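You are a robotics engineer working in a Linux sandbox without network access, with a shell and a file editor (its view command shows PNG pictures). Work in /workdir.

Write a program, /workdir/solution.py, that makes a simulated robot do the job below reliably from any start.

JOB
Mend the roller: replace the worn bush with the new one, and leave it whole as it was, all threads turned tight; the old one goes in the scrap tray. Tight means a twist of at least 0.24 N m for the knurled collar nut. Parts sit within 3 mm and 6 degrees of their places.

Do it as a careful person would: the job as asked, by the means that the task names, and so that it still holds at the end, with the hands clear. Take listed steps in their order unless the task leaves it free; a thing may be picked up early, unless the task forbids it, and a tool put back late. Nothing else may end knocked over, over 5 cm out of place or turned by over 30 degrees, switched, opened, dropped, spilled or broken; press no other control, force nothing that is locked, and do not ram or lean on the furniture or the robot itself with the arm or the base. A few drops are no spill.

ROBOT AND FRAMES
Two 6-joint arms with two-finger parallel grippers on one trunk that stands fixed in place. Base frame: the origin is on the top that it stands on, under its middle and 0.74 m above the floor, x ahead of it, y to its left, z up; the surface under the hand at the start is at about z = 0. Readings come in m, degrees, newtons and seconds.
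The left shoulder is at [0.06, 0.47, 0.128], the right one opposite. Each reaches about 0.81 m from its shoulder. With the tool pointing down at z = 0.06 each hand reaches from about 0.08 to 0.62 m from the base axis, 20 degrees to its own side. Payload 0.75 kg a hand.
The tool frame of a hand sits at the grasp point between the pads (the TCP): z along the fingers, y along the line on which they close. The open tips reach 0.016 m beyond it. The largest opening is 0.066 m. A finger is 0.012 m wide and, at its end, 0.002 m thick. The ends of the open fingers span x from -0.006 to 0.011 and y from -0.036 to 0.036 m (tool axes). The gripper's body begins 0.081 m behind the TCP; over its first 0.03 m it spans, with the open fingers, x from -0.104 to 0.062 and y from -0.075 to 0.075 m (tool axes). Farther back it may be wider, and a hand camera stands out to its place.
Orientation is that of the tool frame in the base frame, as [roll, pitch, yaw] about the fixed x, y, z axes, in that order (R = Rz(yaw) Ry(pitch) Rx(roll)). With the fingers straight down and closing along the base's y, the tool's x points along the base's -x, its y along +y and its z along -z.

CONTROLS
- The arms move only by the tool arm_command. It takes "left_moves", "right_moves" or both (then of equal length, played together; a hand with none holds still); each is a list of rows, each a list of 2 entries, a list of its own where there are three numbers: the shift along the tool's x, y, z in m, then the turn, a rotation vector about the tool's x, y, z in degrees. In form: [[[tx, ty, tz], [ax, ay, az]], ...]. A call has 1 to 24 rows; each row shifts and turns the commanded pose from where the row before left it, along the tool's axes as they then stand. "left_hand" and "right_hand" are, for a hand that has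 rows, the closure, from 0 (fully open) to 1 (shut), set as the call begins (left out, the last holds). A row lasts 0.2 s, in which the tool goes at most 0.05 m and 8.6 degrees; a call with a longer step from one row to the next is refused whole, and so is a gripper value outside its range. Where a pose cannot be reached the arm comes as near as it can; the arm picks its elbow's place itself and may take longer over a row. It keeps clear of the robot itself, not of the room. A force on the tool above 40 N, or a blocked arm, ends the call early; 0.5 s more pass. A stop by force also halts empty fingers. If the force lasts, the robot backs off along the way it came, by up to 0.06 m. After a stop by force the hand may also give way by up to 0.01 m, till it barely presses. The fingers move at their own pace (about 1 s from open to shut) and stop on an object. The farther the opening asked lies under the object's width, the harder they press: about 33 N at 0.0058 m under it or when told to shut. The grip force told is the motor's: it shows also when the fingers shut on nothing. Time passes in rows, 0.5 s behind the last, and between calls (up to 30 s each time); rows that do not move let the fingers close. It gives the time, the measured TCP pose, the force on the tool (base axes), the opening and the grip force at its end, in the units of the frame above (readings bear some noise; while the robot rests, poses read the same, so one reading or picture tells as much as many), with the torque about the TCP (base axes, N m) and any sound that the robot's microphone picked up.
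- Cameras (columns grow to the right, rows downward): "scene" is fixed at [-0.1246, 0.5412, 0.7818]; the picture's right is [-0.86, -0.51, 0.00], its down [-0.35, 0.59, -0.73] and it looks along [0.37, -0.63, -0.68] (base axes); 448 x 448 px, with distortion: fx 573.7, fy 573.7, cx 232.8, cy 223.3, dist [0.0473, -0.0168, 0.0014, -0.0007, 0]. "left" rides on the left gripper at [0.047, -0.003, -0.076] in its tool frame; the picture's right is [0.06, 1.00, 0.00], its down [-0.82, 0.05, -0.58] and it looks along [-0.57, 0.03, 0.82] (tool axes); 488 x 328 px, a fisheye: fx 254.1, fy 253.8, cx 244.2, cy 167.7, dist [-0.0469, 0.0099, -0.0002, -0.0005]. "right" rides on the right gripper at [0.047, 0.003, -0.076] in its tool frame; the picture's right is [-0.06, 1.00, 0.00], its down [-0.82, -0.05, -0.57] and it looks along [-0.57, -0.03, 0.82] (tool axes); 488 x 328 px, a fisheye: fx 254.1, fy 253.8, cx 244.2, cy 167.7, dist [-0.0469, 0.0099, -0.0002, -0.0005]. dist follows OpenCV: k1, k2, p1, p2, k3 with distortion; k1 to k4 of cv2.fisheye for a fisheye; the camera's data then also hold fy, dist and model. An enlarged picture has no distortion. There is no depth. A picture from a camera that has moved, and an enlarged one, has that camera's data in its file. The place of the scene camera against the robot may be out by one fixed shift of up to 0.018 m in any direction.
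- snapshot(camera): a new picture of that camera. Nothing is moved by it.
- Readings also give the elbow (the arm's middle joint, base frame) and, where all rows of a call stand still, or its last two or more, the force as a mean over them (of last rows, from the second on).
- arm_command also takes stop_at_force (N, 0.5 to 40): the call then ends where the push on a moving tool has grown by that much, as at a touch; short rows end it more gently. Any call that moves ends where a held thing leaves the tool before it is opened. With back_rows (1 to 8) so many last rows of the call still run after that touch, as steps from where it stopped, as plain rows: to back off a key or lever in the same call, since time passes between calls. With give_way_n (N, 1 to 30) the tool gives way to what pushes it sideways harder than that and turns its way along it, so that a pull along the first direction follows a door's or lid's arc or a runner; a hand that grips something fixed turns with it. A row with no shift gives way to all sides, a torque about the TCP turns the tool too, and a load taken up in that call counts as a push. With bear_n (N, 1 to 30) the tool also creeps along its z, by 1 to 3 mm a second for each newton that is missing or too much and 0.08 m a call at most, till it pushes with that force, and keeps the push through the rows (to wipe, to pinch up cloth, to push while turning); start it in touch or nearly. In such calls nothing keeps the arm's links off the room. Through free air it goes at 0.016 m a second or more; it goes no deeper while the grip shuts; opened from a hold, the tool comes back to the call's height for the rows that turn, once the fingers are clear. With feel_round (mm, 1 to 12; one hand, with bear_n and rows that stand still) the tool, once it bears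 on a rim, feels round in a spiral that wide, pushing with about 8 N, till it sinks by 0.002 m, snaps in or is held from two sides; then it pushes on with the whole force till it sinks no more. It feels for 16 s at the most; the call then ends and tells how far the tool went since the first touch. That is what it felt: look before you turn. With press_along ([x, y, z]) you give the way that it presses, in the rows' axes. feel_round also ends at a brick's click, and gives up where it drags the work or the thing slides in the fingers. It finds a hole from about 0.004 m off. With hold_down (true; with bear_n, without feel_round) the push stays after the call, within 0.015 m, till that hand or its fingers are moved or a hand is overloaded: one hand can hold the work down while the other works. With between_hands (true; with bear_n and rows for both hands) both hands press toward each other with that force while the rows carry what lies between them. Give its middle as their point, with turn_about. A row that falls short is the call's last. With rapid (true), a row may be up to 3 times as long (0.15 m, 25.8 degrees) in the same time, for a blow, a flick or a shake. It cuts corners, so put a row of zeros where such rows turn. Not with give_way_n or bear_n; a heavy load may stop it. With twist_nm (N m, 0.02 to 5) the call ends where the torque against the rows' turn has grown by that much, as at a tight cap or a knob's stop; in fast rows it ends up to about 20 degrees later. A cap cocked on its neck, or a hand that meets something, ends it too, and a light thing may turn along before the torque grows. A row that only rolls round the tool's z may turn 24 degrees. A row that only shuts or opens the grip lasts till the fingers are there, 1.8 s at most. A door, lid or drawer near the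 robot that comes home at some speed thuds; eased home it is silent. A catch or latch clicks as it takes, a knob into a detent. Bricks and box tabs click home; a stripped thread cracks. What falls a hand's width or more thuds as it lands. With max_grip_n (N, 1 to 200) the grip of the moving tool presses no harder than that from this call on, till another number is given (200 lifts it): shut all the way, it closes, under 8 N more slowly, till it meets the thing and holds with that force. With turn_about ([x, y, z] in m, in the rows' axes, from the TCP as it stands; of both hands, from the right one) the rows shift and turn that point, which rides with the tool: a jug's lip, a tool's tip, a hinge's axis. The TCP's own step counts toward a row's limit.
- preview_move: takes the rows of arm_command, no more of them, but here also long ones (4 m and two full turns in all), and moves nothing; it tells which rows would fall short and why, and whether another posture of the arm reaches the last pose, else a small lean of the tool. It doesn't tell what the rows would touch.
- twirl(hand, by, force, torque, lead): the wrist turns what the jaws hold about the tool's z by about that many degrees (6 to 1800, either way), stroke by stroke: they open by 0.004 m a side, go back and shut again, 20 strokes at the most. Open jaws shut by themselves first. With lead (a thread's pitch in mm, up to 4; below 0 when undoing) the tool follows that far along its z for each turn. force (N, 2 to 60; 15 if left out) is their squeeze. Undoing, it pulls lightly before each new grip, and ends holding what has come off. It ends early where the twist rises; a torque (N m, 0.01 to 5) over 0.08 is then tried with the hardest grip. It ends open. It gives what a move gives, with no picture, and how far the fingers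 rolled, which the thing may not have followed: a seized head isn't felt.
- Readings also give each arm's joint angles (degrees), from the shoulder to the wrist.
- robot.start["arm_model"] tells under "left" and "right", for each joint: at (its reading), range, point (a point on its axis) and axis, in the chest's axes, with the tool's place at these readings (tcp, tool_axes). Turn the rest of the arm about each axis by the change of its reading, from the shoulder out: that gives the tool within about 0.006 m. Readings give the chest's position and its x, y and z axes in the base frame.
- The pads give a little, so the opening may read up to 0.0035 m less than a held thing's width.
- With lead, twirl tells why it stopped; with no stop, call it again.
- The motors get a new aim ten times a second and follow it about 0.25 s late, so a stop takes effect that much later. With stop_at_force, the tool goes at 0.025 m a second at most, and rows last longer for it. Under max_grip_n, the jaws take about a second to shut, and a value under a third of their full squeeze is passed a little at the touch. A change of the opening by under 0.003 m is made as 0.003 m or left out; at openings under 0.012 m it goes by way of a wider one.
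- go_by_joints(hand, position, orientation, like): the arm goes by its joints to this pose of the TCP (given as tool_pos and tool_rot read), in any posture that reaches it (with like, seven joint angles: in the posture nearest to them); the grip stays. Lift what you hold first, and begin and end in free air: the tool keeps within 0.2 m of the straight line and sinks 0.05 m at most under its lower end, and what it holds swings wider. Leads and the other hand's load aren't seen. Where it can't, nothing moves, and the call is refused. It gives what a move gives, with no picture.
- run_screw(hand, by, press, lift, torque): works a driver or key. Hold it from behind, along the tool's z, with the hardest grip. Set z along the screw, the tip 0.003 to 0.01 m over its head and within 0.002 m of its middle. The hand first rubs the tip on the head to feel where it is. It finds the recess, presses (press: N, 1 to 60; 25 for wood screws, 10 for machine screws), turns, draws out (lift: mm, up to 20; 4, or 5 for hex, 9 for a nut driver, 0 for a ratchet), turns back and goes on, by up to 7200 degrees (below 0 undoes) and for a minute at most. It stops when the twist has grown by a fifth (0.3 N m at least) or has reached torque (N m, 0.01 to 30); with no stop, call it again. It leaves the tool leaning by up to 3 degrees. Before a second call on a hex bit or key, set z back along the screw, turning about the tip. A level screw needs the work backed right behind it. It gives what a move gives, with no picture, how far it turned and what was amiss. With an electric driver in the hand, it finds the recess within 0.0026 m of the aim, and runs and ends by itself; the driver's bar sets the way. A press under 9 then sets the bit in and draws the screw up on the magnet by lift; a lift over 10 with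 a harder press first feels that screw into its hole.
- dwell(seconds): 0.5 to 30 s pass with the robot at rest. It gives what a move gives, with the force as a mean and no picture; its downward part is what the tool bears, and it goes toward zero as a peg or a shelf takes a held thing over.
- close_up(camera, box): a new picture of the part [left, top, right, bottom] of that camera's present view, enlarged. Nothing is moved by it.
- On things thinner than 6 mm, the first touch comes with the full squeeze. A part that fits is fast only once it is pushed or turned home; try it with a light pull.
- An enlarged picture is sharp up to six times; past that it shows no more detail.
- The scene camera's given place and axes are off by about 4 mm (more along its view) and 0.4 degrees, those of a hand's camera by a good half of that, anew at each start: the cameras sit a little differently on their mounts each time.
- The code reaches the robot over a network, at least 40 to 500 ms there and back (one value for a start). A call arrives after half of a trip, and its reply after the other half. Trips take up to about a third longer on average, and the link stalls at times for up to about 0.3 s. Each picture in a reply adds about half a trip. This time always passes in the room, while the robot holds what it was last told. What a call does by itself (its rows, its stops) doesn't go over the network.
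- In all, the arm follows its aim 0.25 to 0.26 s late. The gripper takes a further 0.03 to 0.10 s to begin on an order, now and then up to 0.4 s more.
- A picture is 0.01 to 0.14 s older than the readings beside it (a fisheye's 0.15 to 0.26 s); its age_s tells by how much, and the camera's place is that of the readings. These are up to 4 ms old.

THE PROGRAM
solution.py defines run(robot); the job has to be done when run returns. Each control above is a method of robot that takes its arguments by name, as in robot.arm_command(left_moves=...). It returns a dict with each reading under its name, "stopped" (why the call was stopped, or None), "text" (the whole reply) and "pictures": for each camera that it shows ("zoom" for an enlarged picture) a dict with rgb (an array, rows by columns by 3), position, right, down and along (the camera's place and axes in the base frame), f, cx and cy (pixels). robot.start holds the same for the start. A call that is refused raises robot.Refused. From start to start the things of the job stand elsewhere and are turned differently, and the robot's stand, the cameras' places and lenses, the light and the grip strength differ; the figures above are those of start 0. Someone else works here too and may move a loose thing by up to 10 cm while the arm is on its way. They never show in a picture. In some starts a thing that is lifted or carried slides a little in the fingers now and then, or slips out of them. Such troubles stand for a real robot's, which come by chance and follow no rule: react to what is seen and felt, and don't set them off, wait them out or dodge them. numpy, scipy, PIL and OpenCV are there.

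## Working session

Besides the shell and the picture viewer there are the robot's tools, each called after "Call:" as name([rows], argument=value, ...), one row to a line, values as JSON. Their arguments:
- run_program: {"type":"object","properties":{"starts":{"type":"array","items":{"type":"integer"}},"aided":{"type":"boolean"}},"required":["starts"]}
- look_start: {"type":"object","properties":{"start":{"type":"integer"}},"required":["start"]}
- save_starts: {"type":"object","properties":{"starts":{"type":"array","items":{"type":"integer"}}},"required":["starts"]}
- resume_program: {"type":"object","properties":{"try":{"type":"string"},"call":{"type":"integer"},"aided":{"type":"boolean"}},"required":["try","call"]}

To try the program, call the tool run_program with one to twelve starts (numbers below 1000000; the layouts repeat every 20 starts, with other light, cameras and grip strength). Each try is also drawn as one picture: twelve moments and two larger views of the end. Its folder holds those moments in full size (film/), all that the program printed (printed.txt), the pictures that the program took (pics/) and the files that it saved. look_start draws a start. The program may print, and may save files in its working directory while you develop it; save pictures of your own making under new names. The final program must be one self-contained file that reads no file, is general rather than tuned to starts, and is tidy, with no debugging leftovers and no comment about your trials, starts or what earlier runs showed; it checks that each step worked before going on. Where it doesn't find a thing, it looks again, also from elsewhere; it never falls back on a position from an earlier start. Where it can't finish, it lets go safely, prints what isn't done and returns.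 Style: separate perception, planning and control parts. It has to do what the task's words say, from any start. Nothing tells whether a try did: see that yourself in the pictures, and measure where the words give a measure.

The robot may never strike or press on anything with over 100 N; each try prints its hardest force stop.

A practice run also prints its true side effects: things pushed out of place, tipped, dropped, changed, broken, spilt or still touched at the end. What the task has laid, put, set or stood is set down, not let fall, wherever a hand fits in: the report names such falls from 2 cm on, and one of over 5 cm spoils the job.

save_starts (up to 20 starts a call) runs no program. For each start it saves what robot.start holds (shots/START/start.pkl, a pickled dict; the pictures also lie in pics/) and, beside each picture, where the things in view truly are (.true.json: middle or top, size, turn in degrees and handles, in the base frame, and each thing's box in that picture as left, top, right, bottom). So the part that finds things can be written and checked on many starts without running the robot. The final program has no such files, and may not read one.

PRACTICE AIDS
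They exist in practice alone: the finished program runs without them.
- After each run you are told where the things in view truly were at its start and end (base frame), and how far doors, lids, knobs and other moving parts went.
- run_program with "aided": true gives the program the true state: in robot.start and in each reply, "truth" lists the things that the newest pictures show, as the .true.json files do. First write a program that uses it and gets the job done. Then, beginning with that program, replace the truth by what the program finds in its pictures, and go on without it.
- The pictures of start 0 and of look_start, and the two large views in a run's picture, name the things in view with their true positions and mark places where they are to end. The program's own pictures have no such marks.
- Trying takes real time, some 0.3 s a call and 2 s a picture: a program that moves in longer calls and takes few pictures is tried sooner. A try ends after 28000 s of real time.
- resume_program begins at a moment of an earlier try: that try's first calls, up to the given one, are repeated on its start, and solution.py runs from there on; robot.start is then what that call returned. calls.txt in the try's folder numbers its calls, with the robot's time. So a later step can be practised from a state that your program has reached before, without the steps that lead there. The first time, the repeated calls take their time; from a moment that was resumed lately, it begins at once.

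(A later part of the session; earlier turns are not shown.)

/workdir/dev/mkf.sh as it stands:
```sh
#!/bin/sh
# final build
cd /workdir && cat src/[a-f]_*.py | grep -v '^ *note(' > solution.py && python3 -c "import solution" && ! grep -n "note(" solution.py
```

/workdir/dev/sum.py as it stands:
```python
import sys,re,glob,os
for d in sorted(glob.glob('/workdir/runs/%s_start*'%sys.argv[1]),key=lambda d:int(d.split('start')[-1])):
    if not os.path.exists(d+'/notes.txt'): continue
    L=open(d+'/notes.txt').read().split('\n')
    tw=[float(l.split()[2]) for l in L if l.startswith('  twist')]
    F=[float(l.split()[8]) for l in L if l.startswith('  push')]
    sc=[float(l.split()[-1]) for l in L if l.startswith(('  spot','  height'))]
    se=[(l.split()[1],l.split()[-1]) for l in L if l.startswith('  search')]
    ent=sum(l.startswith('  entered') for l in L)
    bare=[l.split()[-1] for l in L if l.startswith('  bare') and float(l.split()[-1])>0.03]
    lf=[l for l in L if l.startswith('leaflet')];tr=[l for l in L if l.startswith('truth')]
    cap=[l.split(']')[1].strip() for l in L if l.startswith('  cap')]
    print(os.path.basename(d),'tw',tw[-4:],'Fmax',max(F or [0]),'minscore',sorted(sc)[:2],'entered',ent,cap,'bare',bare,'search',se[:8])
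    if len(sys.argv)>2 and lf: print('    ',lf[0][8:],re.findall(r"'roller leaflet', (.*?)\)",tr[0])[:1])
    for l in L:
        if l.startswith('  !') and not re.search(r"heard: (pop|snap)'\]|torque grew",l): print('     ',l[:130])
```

Call:
run_program(starts=[203,204,205,206,207,215,216,217,218,219,220,221], aided=true)

```text
start 203: the program ran to its end; ended at 1080 s after 549 calls; force stops 0; side effects: none; picture: runs/044_start203/film.png
truly, at the start (base frame, m): new bush middle [0.321, -0.043, 0.022], turned 41.0 degrees; steel sleeve middle [0.24, 0.1, 0.058], turned -90.0 degrees; thrust collar middle [0.24, 0.1, 0.084], turned -90.0 degrees; knurled collar nut middle [0.24, 0.1, 0.097], turned -90.0 degrees; grease nipple cap middle [0.24, 0.1, 0.113], turned -90.0 degrees; scrap tray top [0.222, -0.172, 0.004], turned 178.0 degrees; roller leaflet middle [0.508, 0.067, 0.133], turned -91.0 degrees; scrap tray middle [0.222, -0.172, 0.018], turned 178.0 degrees
truly, at the end (base frame, m): steel sleeve middle [0.24, 0.1, 0.058], turned -76.0 degrees; thrust collar middle [0.24, 0.099, 0.084], turned -90.0 degrees; knurled collar nut middle [0.24, 0.1, 0.097], turned 116.0 degrees; grease nipple cap middle [0.24, 0.1, 0.113], turned -91.0 degrees; worn bush middle [0.204, -0.168, 0.026], turned -89.0 degrees; scrap tray top [0.222, -0.172, 0.004], turned 178.0 degrees; scrap tray middle [0.222, -0.172, 0.018], turned 178.0 degrees
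The roller is mended and the worn bush is in the scrap tray.
cpu 64 pics 89

start 204: the program ran to its end; ended at 1014 s after 518 calls; force stops 0; side effects: none; picture: runs/044_start204/film.png
truly, at the start (base frame, m): new bush middle [0.207, 0.016, 0.022], turned -170.0 degrees; steel sleeve middle [0.19, 0.15, 0.058], turned -90.0 degrees; thrust collar middle [0.19, 0.15, 0.084], turned -90.0 degrees; knurled collar nut middle [0.19, 0.15, 0.097], turned -90.0 degrees; grease nipple cap middle [0.19, 0.15, 0.113], turned -90.0 degrees; scrap tray top [0.21, -0.2, 0.004], turned -93.0 degrees; roller leaflet middle [0.423, 0.083, 0.133], turned -100.0 degrees; scrap tray middle [0.21, -0.2, 0.018], turned -93.0 degrees
truly, at the end (base frame, m): steel sleeve middle [0.189, 0.15, 0.058], turned -88.0 degrees; thrust collar middle [0.19, 0.149, 0.084], turned -90.0 degrees; knurled collar nut middle [0.19, 0.15, 0.097], turned -119.0 degrees; grease nipple cap middle [0.19, 0.15, 0.113], turned -90.0 degrees; worn bush middle [0.211, -0.198, 0.026], turned -91.0 degrees; scrap tray top [0.21, -0.2, 0.004], turned -93.0 degrees; scrap tray middle [0.21, -0.2, 0.018], turned -93.0 degrees; roller leaflet middle [0.423, 0.083, 0.133], turned -100.0 degrees
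The roller is mended and the worn bush is in the scrap tray.
cpu 59 pics 84

start 205: the program ran to its end; ended at 1473 s after 670 calls; force stops 0; side effects: none; picture: runs/044_start205/film.png
truly, at the start (base frame, m): new bush middle [0.141, 0.07, 0.022], turned 142.0 degrees; steel sleeve middle [0.29, 0.15, 0.058], turned -90.0 degrees; thrust collar middle [0.29, 0.15, 0.084], turned -90.0 degrees; knurled collar nut middle [0.29, 0.15, 0.097], turned -90.0 degrees; grease nipple cap middle [0.29, 0.15, 0.113], turned -90.0 degrees; worn bush middle [0.29, 0.15, 0.056], turned -90.0 degrees; scrap tray top [0.31, -0.2, 0.004], turned -93.0 degrees; roller leaflet middle [0.526, 0.053, 0.133], turned -90.0 degrees; scrap tray middle [0.31, -0.2, 0.018], turned -93.0 degrees
truly, at the end (base frame, m): steel sleeve middle [0.291, 0.15, 0.058], turned 174.0 degrees; thrust collar middle [0.29, 0.15, 0.084], turned -105.0 degrees; knurled collar nut middle [0.29, 0.15, 0.097], turned 104.0 degrees; grease nipple cap middle [0.29, 0.15, 0.113], turned 109.0 degrees; worn bush middle [0.314, -0.2, 0.026], turned -95.0 degrees; scrap tray top [0.31, -0.2, 0.004], turned -93.0 degrees; scrap tray middle [0.31, -0.2, 0.018], turned -93.0 degrees
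Trouble: the thrust collar slipped from the left hand.
SLIP thrust collar near [ 61.1 213.6 102. ] truth [([0.065, 0.251, 0.005], 0)]
Trouble: the steel sleeve slipped from the left hand.
SLIP steel sleeve near [128.  291.1 127.9] truth [([0.081, 0.189, 0.025], 90)]
The roller is mended and the worn bush is in the scrap tray.
cpu 146 pics 112

start 206: the program ran to its end; ended at 1094 s after 561 calls; force stops 0; side effects: none; picture: runs/044_start206/film.png
truly, at the start (base frame, m): new bush middle [0.253, -0.179, 0.022], turned -76.0 degrees; steel sleeve middle [0.29, 0.05, 0.058], turned -90.0 degrees; thrust collar middle [0.29, 0.05, 0.084], turned -90.0 degrees; knurled collar nut middle [0.29, 0.05, 0.097], turned -90.0 degrees; grease nipple cap middle [0.29, 0.05, 0.113], turned -90.0 degrees; scrap tray top [0.31, -0.3, 0.004], turned -93.0 degrees; roller leaflet middle [0.513, 0.032, 0.133], turned -101.0 degrees; scrap tray middle [0.31, -0.3, 0.018], turned -93.0 degrees
truly, at the end (base frame, m): steel sleeve middle [0.29, 0.05, 0.058], turned -86.0 degrees; thrust collar middle [0.291, 0.049, 0.084], turned -84.0 degrees; knurled collar nut middle [0.29, 0.05, 0.097], turned 118.0 degrees; grease nipple cap middle [0.29, 0.05, 0.113], turned -71.0 degrees; worn bush middle [0.31, -0.299, 0.026], turned -91.0 degrees; scrap tray top [0.31, -0.3, 0.004], turned -93.0 degrees; scrap tray middle [0.31, -0.3, 0.018], turned -93.0 degrees
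The roller is mended and the worn bush is in the scrap tray.
cpu 67 pics 90

start 207: the program ran to its end; ended at 1153 s after 558 calls; force stops 0; side effects: none; picture: runs/044_start207/film.png
truly, at the start (base frame, m): new bush middle [0.073, -0.077, 0.022], turned -123.0 degrees; steel sleeve middle [0.24, 0.05, 0.058], turned -90.0 degrees; thrust collar middle [0.24, 0.05, 0.084], turned -90.0 degrees; knurled collar nut middle [0.24, 0.05, 0.097], turned -90.0 degrees; grease nipple cap middle [0.24, 0.05, 0.113], turned -90.0 degrees; scrap tray top [0.303, -0.175, 0.004], turned -71.0 degrees; roller leaflet middle [0.47, 0.176, 0.133], turned -94.0 degrees; scrap tray middle [0.303, -0.175, 0.018], turned -71.0 degrees
truly, at the end (base frame, m): steel sleeve middle [0.24, 0.049, 0.058], turned -88.0 degrees; thrust collar middle [0.24, 0.049, 0.084], turned -90.0 degrees; knurled collar nut middle [0.24, 0.05, 0.097], turned -120.0 degrees; grease nipple cap middle [0.24, 0.05, 0.113], turned -90.0 degrees; worn bush middle [0.303, -0.176, 0.026], turned -87.0 degrees; scrap tray top [0.303, -0.175, 0.004], turned -71.0 degrees; roller leaflet middle [0.47, 0.176, 0.133], turned -94.0 degrees; scrap tray middle [0.303, -0.175, 0.018], turned -71.0 degrees
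The roller is mended and the worn bush is in the scrap tray.
cpu 120 pics 96

start 215: the program ran to its end; ended at 1195 s after 544 calls; force stops 0; side effects: none; picture: runs/044_start215/film.png
truly, at the start (base frame, m): new bush middle [0.357, -0.066, 0.022], turned 174.0 degrees; steel sleeve middle [0.29, 0.1, 0.058], turned -90.0 degrees; thrust collar middle [0.29, 0.1, 0.084], turned -90.0 degrees; knurled collar nut middle [0.29, 0.1, 0.097], turned -90.0 degrees; grease nipple cap middle [0.29, 0.1, 0.113], turned -90.0 degrees; scrap tray top [0.31, -0.25, 0.004], turned -93.0 degrees; roller leaflet middle [0.544, 0.098, 0.133], turned -98.0 degrees; scrap tray middle [0.31, -0.25, 0.018], turned -93.0 degrees
truly, at the end (base frame, m): steel sleeve middle [0.291, 0.1, 0.058], turned -89.0 degrees; thrust collar middle [0.29, 0.099, 0.084], turned -90.0 degrees; knurled collar nut middle [0.29, 0.1, 0.097], turned 100.0 degrees; grease nipple cap middle [0.29, 0.1, 0.113], turned -90.0 degrees; worn bush middle [0.311, -0.25, 0.026], turned -91.0 degrees; scrap tray top [0.31, -0.25, 0.004], turned -93.0 degrees; scrap tray middle [0.31, -0.25, 0.018], turned -93.0 degrees
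The roller is mended and the worn bush is in the scrap tray.
cpu 63 pics 90

start 216: the program ran to its end; ended at 1002 s after 531 calls; force stops 0; side effects: none; picture: runs/044_start216/film.png
truly, at the start (base frame, m): new bush middle [0.068, -0.096, 0.022], turned -116.0 degrees; steel sleeve middle [0.09, 0.1, 0.058], turned -90.0 degrees; thrust collar middle [0.09, 0.1, 0.084], turned -90.0 degrees; knurled collar nut middle [0.09, 0.1, 0.097], turned -90.0 degrees; grease nipple cap middle [0.09, 0.1, 0.113], turned -90.0 degrees; scrap tray top [0.11, -0.25, 0.004], turned -93.0 degrees; roller leaflet middle [0.319, 0.134, 0.133], turned -84.0 degrees; scrap tray middle [0.11, -0.25, 0.018], turned -93.0 degrees
truly, at the end (base frame, m): new bush middle [0.09, 0.1, 0.056], turned -52.0 degrees; steel sleeve middle [0.09, 0.1, 0.058], turned -84.0 degrees; thrust collar middle [0.09, 0.099, 0.084], turned -90.0 degrees; knurled collar nut middle [0.09, 0.1, 0.097], turned 101.0 degrees; grease nipple cap middle [0.09, 0.1, 0.113], turned -90.0 degrees; worn bush middle [0.11, -0.246, 0.026], turned -89.0 degrees; scrap tray top [0.11, -0.25, 0.004], turned -93.0 degrees; scrap tray middle [0.11, -0.25, 0.018], turned -93.0 degrees; roller leaflet middle [0.319, 0.134, 0.133], turned -84.0 degrees
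The roller is mended and the worn bush is in the scrap tray.
cpu 67 pics 89

start 217: the program ran to its end; ended at 1025 s after 530 calls; force stops 0; side effects: none; picture: runs/044_start217/film.png
truly, at the start (base frame, m): new bush middle [0.214, -0.021, 0.022], turned -89.0 degrees; steel sleeve middle [0.29, 0.1, 0.058], turned -90.0 degrees; thrust collar middle [0.29, 0.1, 0.084], turned -90.0 degrees; knurled collar nut middle [0.29, 0.1, 0.097], turned -90.0 degrees; grease nipple cap middle [0.29, 0.1, 0.113], turned -90.0 degrees; scrap tray top [0.332, -0.136, 0.004], turned 87.0 degrees; scrap tray middle [0.332, -0.136, 0.018], turned 87.0 degrees; roller leaflet middle [0.558, 0.173, 0.133], turned -92.0 degrees
truly, at the end (base frame, m): steel sleeve middle [0.291, 0.1, 0.058], turned -87.0 degrees; thrust collar middle [0.29, 0.099, 0.084], turned -89.0 degrees; knurled collar nut middle [0.29, 0.1, 0.097], turned 114.0 degrees; grease nipple cap middle [0.29, 0.1, 0.113], turned -90.0 degrees; worn bush middle [0.333, -0.136, 0.026], turned -91.0 degrees; scrap tray top [0.332, -0.136, 0.004], turned 87.0 degrees; scrap tray middle [0.332, -0.136, 0.018], turned 87.0 degrees
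Trouble: the thrust collar slipped from the left hand.
SLIP thrust collar near [ 62.8 130.3 121.5] truth [([0.061, 0.135, 0.005], 0)]
The roller is mended and the worn bush is in the scrap tray.
cpu 79 pics 90

start 218: the program ran to its end; ended at 1039 s after 548 calls; force stops 0; side effects: none; picture: runs/044_start218/film.png
truly, at the start (base frame, m): new bush middle [0.149, -0.069, 0.022], turned 134.0 degrees; steel sleeve middle [0.29, 0.05, 0.058], turned -90.0 degrees; thrust collar middle [0.29, 0.05, 0.084], turned -90.0 degrees; knurled collar nut middle [0.29, 0.05, 0.097], turned -90.0 degrees; grease nipple cap middle [0.29, 0.05, 0.113], turned -90.0 degrees; scrap tray top [0.31, -0.3, 0.004], turned -93.0 degrees; scrap tray middle [0.31, -0.3, 0.018], turned -93.0 degrees; roller leaflet middle [0.523, 0.15, 0.133], turned -77.0 degrees
truly, at the end (base frame, m): steel sleeve middle [0.29, 0.049, 0.058], turned -89.0 degrees; thrust collar middle [0.289, 0.049, 0.084], turned -90.0 degrees; knurled collar nut middle [0.29, 0.05, 0.097], turned 105.0 degrees; grease nipple cap middle [0.29, 0.05, 0.113], turned -90.0 degrees; worn bush middle [0.312, -0.3, 0.026], turned -91.0 degrees; scrap tray top [0.31, -0.3, 0.004], turned -93.0 degrees; scrap tray middle [0.31, -0.3, 0.018], turned -93.0 degrees
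The roller is mended and the worn bush is in the scrap tray.
cpu 61 pics 86

start 219: the program ran to its end; ended at 1269 s after 599 calls; force stops 0; side effects: none; picture: runs/044_start219/film.png
truly, at the start (base frame, m): new bush middle [0.153, 0.033, 0.022], turned -174.0 degrees; steel sleeve middle [0.19, 0.15, 0.058], turned -90.0 degrees; thrust collar middle [0.19, 0.15, 0.084], turned -90.0 degrees; knurled collar nut middle [0.19, 0.15, 0.097], turned -90.0 degrees; grease nipple cap middle [0.19, 0.15, 0.113], turned -90.0 degrees; scrap tray top [0.21, -0.2, 0.004], turned -93.0 degrees; roller leaflet middle [0.429, 0.09, 0.133], turned -98.0 degrees; scrap tray middle [0.21, -0.2, 0.018], turned -93.0 degrees
truly, at the end (base frame, m): steel sleeve middle [0.19, 0.149, 0.058], turned -82.0 degrees; thrust collar middle [0.19, 0.15, 0.084], turned -90.0 degrees; knurled collar nut middle [0.19, 0.15, 0.097], turned 119.0 degrees; grease nipple cap middle [0.19, 0.15, 0.113], turned -90.0 degrees; worn bush middle [0.21, -0.196, 0.026], turned -94.0 degrees; scrap tray top [0.21, -0.2, 0.004], turned -93.0 degrees; scrap tray middle [0.21, -0.2, 0.018], turned -93.0 degrees
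Trouble: the steel sleeve slipped from the left hand.
SLIP steel sleeve near [194.8 142.9 111.6] truth [([0.191, 0.15, 0.058], 0)]
Trouble: the cap does not snap on.
The roller is mended and the worn bush is in the scrap tray.
cpu 71 pics 95

start 220: the program ran to its end; ended at 934 s after 493 calls; force stops 0; side effects: none; picture: runs/044_start220/film.png
truly, at the start (base frame, m): new bush middle [0.161, 0.047, 0.022], turned -64.0 degrees; steel sleeve middle [0.29, 0.15, 0.058], turned -90.0 degrees; thrust collar middle [0.29, 0.15, 0.084], turned -90.0 degrees; knurled collar nut middle [0.29, 0.15, 0.097], turned -90.0 degrees; grease nipple cap middle [0.29, 0.15, 0.113], turned -90.0 degrees; scrap tray top [0.31, -0.2, 0.004], turned -93.0 degrees; scrap tray middle [0.31, -0.2, 0.018], turned -93.0 degrees; roller leaflet middle [0.515, 0.05, 0.133], turned -90.0 degrees
truly, at the end (base frame, m): new bush middle [0.29, 0.15, 0.056], turned -69.0 degrees; steel sleeve middle [0.29, 0.151, 0.058], turned -98.0 degrees; thrust collar middle [0.289, 0.15, 0.084], turned -90.0 degrees; knurled collar nut middle [0.29, 0.15, 0.097], turned 105.0 degrees; grease nipple cap middle [0.29, 0.15, 0.113], turned -90.0 degrees; worn bush middle [0.311, -0.2, 0.026], turned -90.0 degrees; scrap tray top [0.31, -0.2, 0.004], turned -93.0 degrees; scrap tray middle [0.31, -0.2, 0.018], turned -93.0 degrees
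The roller is mended and the worn bush is in the scrap tray.
cpu 58 pics 85

start 221: the program ran to its end; ended at 1122 s after 513 calls; force stops 0; side effects: none; picture: runs/044_start221/film.png
truly, at the start (base frame, m): new bush middle [0.175, -0.054, 0.022], turned 128.0 degrees; steel sleeve middle [0.09, 0.15, 0.058], turned -90.0 degrees; thrust collar middle [0.09, 0.15, 0.084], turned -90.0 degrees; knurled collar nut middle [0.09, 0.15, 0.097], turned -90.0 degrees; grease nipple cap middle [0.09, 0.15, 0.113], turned -90.0 degrees; scrap tray top [0.11, -0.2, 0.004], turned -93.0 degrees; roller leaflet middle [0.366, 0.134, 0.133], turned -92.0 degrees
truly, at the end (base frame, m): steel sleeve middle [0.09, 0.15, 0.058], turned -85.0 degrees; thrust collar middle [0.09, 0.149, 0.084], turned -85.0 degrees; knurled collar nut middle [0.09, 0.15, 0.097], turned 115.0 degrees; grease nipple cap middle [0.09, 0.15, 0.113], turned -90.0 degrees; worn bush middle [0.111, -0.196, 0.026], turned -91.0 degrees; scrap tray top [0.11, -0.2, 0.004], turned -93.0 degrees; roller leaflet middle [0.366, 0.134, 0.133], turned -92.0 degrees; scrap tray middle [0.11, -0.2, 0.018], turned -93.0 degrees
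The roller is mended and the worn bush is in the scrap tray.
cpu 59 pics 86
```

```bash
cd /workdir; python3 dev/sum.py 044 | grep -v "sank and bears\|left the tool;" | cut -c1-220; echo; grep -n -B16 -A28 "TROUBLE the cap" runs/044_start219/notes.txt | cut -c1-160
```

```text
044_start203 tw [0.22, 0.33, 0.42, 0.48] Fmax 14.0 minscore [0.57, 0.58] entered 7 ['snap'] bare [] search []
        ! 331 arm_command ['the left tool went since the first touch: [0.0014, 0.0007, -0.0352]', 'stopped in row 3 (left hand): it sank
044_start204 tw [0.34, 0.38, 0.42, 0.47] Fmax 15.7 minscore [0.54, 0.57] entered 7 ['snap'] bare [] search []
        ! 299 arm_command ['the left tool went since the first touch: [-0.0012, 0.0003, -0.0004]']
044_start205 tw [0.3, 0.38, 0.41, 0.5] Fmax 14.0 minscore [0.06, 0.15] entered 7 ['snap'] bare [] search [('grease', '0.0')]
        ! 404 arm_command ['the left tool went since the first touch: [0.0005, -0.0001, -0.0009]']
044_start206 tw [0.27, 0.36, 0.43, 0.51] Fmax 16.1 minscore [0.07, 0.63] entered 7 ['snap'] bare [] search [('thrust', '0.76')]
        ! 330 arm_command ['the left tool went since the first touch: [-0.0012, -0.0008, -0.0067]', 'stopped in row 3 (left hand): it sa
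044_start207 tw [0.26, 0.33, 0.37, 0.49] Fmax 13.4 minscore [0.05, 0.59] entered 7 ['snap'] bare [] search [('new', '0.18')]
        ! 352 arm_command ['the left tool went since the first touch: [-0.0007, 0.0013, -0.0003]']
        ! 388 arm_command ['the left tool went since the first touch: [-0.001, 0.0022, -0.0175]', 'stopped in row 3 (left hand): it sank
044_start215 tw [0.37, 0.38, 0.44, 0.47] Fmax 14.8 minscore [0.59, 0.59] entered 7 ['snap'] bare [] search []
        ! 340 arm_command ['the left tool went since the first touch: [0.0002, 0.0016, -0.0405]', 'stopped in row 3 (left hand): it sank
044_start216 tw [0.32, 0.37, 0.41, 0.46] Fmax 19.7 minscore [0.57, 0.58] entered 7 ['snap'] bare [] search []
        ! 323 arm_command ['the left tool went since the first touch: [-0.0004, 0.0, -0.0106]', 'stopped in row 3 (left hand): it sank a
044_start217 tw [0.31, 0.39, 0.43, 0.47] Fmax 17.7 minscore [0.58, 0.6] entered 7 ['snap'] bare [] search []
        ! 302 arm_command ['the left tool went since the first touch: [0.001, 0.0006, -0.0266]', 'stopped in row 3 (left hand): it sank 
044_start218 tw [0.27, 0.35, 0.42, 0.44] Fmax 15.0 minscore [0.58, 0.6] entered 7 ['snap'] bare [] search []
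        ! 319 arm_command ['the left tool went since the first touch: [-0.0012, 0.001, -0.0402]', 'stopped in row 3 (left hand): it sank
        ! 357 arm_command ['the left tool went since the first touch: [-0.0016, 0.0014, -0.0174]', 'stopped in row 3 (left hand): it san
044_start219 tw [0.33, 0.39, 0.43, 0.52] Fmax 16.7 minscore [0.59, 0.59] entered 8 ['', 'snap'] bare [] search []
        ! 333 arm_command ['the left tool went since the first touch: [0.0001, -0.0002, -0.001]']
044_start220 tw [0.35, 0.38, 0.38, 0.46] Fmax 16.0 minscore [0.62, 0.62] entered 7 ['snap'] bare [] search []
        ! 282 arm_command ['the left tool went since the first touch: [0.0021, 0.0015, -0.0401]', 'stopped in row 3 (left hand): it sank
        ! 318 arm_command ['the left tool went since the first touch: [-0.001, 0.0008, -0.0002]']
044_start221 tw [0.38, 0.4, 0.42, 0.5] Fmax 18.4 minscore [0.58, 0.59] entered 7 ['snap'] bare [] search []
        ! 298 arm_command ['the left tool went since the first touch: [0.0001, 0.002, -0.026]', 'stopped in row 3 (left hand): it sank a
        ! 332 arm_command ['the left tool went since the first touch: [0.0011, 0.0021, -0.0173]', 'stopped in row 3 (left hand): it sank

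245-  twist -97.2 0.43 0
246-  twist -99.9 0.52 1
247-  look 84 left t 1082.2 fix [-0.4  0.2  0.4] 0.88 134 at [ -0.6  -0.3 146.1] -166
248-  height collar nut [195.1 142.9  90. ] 0.67
249-pick_up left grease nipple cap call 510
250-  look 85 left t 1096.6 fix [ 0.4 -0.  -0.2] 0.7 54 at [-150.    55.    72.5] 0
251-  spot grease nipple cap [ 39.5 196.7  -0.1] 0.91
252-put_on grease nipple cap call 521
253-  held grease nipple cap [ 2.5 -0.1 19.6] [-0.9 -0.2] 0.55 0.0171
254-  look 86 left t 1118.9 fix [ 0.1 -0.1 -0.2] 0.97 106 at [  2.7   0.2 154. ] 0
255-  held grease nipple cap [ 1.1 -0.2 23.9] [-2.  -0.1] 0.5 0.0171
256-  look 87 left t 1125.0 fix [0. 0. 0.] 0.93 100 at [  2.4   0.2 139.9] 0
257-  entered [-0.6 -1.1  0.8] [-0.3 -0.1 -0. ] [0.  0.5 3.7]
258-  push depth 2.5 lag 5.9 moved -0.1 F 7.1 give 5.1
259-  seat [-0.1 -1.8  3.4] [-0.7 -0.2 -0.1] [-1.2  0.9 10.8]
260-  cap [-2.4  1.3 22.4] 
261:TROUBLE the cap does not snap on
262-recover  call 545
263-set_down left left [197.  136.5 159.7] call 548
264-  held grease nipple cap [ 1.3 -0.2 24. ] [-12.6  -0.2] 0.53 0.0171
265-  look 88 left t 1172.6 fix [ 0.5 -1.2 -0. ] 0.9 44 at [   3.3 -201.9  126.1] 0
266-  bare [200.  20.   0.] seen 1.00 other 0.00
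267-  held grease nipple cap [ 1.8 -0.1 22.8] [-12.6  -0.2] 0.51 0.0171
268-  look 89 left t 1180.6 fix [0. 0. 0.] 0.88 15 at [   1.9 -121.    49.9] 0
269-  push depth 3.2 lag 0.1 moved 6.1 F 7.0 give 6.5
270-  push depth 6.5 lag 2.8 moved 0.5 F 7.9 give 6.5
271-  touch -3.7
272-  look 90 left t 1196.8 fix [0. 0. 0.] 0.86 25 at [   5.2 -126.8   71.7] 1
273-  spot grease nipple cap [198.9  18.4  -0.2] 0.89
274-pick_up left grease nipple cap call 562
275-  look 91 left t 1200.6 fix [ 0.2 -0.5  0.1] 0.9 26 at [   7.  -124.6   74. ] 0
276-  spot grease nipple cap [199.2  17.7  -0.4] 0.9
277-put_on grease nipple cap call 572
278-  held grease nipple cap [ 2.1 -0.2 19.5] [-0.2  0.2] 0.57 0.0171
279-  look 92 left t 1226.1 fix [0.  0.2 0. ] 0.94 102 at [  2.3   0.3 153.5] 0
280-  held grease nipple cap [ 1.4 -0.2 21.5] [-0.6  0.2] 0.56 0.0171
281-  look 93 left t 1236.0 fix [0.1 0.1 0. ] 0.9 98 at [  1.9  -0.5 139.7] 0
282-  entered [ 0.8 -0.6  0.4] [0.3 0.  0.1] [ 2.1 -0.3  1. ]
283-  push depth 2.5 lag 1.8 moved 3.6 F 0.7 give 5.0
284-  push depth 5.0 lag 3.9 moved 0.4 F 9.5 give 5.0
285-  seat [ 1.3 -0.5 -1.2] [-0.1 -0.   0. ] [-0.6  4.3 10.5]
286-  ! 592 arm_command ['heard: snap']
287-  cap [-2.3  6.8  8.3] snap
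288-  look 94 left t 1261.9 fix [-0.  -0.1 -0.1] 0.84 133 at [  3.1  -0.2 150.4] 0
289-  height grease nipple cap [195.1 142.9 106.5] 0.85
```

```bash
cd /workdir; cp -r src dev/src_v7; sh dev/mkf.sh; python3 -m pyflakes solution.py 2>&1 | head; cat > dev/lint.py <<'EOF'
import ast,re,collections
s=open('/workdir/solution.py').read();t=ast.parse(s)
words=collections.Counter(re.findall(r'[A-Za-z_][A-Za-z_0-9]*',re.sub(r'""".*?"""|#.*','',s,flags=0)))
loads=collections.Counter()
for n in ast.walk(t):
    if isinstance(n,ast.Name) and isinstance(n.ctx,ast.Load): loads[n.id]+=1
    if isinstance(n,ast.Attribute) and isinstance(n.ctx,ast.Load): loads[n.attr]+=1
for n in ast.walk(t):
    if isinstance(n,(ast.FunctionDef,ast.ClassDef)) and not loads[n.name] and not n.name.startswith('__'): print('unused def',n.name)
    if isinstance(n,ast.Attribute) and isinstance(n.ctx,ast.Store) and not loads[n.attr]: print('unused attr',n.attr,n.lineno)
    if isinstance(n,ast.FunctionDef):
        st={x.id for x in ast.walk(n) if isinstance(x,ast.Name) and isinstance(x.ctx,ast.Store)}|{a.arg for a in n.args.args}
        ld={x.id for x in ast.walk(n) if isinstance(x,ast.Name) and isinstance(x.ctx,ast.Load)}
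        if st-ld-{'_','self'}: print('unused local',n.name,st-ld-{'_','self'})
        glob={x.name for x in t.body if isinstance(x,(ast.FunctionDef,ast.ClassDef))}
        if st&glob: print('shadow',n.name,st&glob)
for n in t.body:
    if isinstance(n,ast.Assign):
        for x in ast.walk(n):
            if isinstance(x,ast.Name) and isinstance(x.ctx,ast.Store) and not loads[x.id]: print('unused const',x.id)
print('long lines',[(i+1,len(l)) for i,l in enumerate(s.split('\n')) if len(l)>130])
print('blank runs',[s[:m.start()].count('\n') for m in re.finditer(r'\n{4,}',s)], s.count('\n'))
EOF
python3 dev/lint.py; grep -n "#" solution.py | grep -v "# ---"
```

```text
python3.13: No module named pyflakes
shadow part_edges {'distance'}
shadow contains {'between'}
shadow sample {'grid'}
unused local search {'score'}
long lines [(224, 133), (553, 139), (775, 137), (783, 142), (822, 132), (922, 139), (936, 141), (966, 134), (1008, 140), (1026, 133), (1070, 139), (1075, 135), (1362, 138), (1504, 132), (1530, 131), (2052, 134)]
blank runs [230] 2091
119:# Known shapes
122:# The roller, in a frame on the table under its pin, with y toward the big bending die.
130:TOP_HALF = (0.4, 0.7)  # the roller is bolted to the middle of the table, which stands against a wall
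134:# A finger in the tool frame, y counted from its inner face: a hull round it, and the ends of its outline's
135:# straight stretches (tip, heel of the tip, a point up its back, a point up its inner edge).
141:# Colour changes across an edge, as weights on red, green and blue.
236:# Perception
239:POSSIBLE, FAINT, CLEAR, GOOD, SURE = 0.25, 0.34, 0.42, 0.48, 0.6  # how well a part's outlines match the picture
340:# Points on a model's edges: place, direction along the edge, the way out of the body across it,
341:# and the colour change expected on going out (zeros: any change).
799:# Planning
803:TILTS = (-55 * DEG, 40 * DEG)  # how far the hand can tilt, back and forth, with its fingers at the table
1123:# Control
1470:# Handling: seeing, planning and moving put together
1482:    # Looking
1637:    # Moving about
1666:    # Taking and setting down
1740:# The job
1743:ASKED_TWIST, AIMED_TWIST = 0.24, 0.40  # N m beyond the wrist's own friction
1744:MOST_ASKEW = 18 * DEG  # how far from upright a part may be in the fingers to go on the pin
1757:    # On the pin
1957:    # The tray
1974:    # The order of work
```

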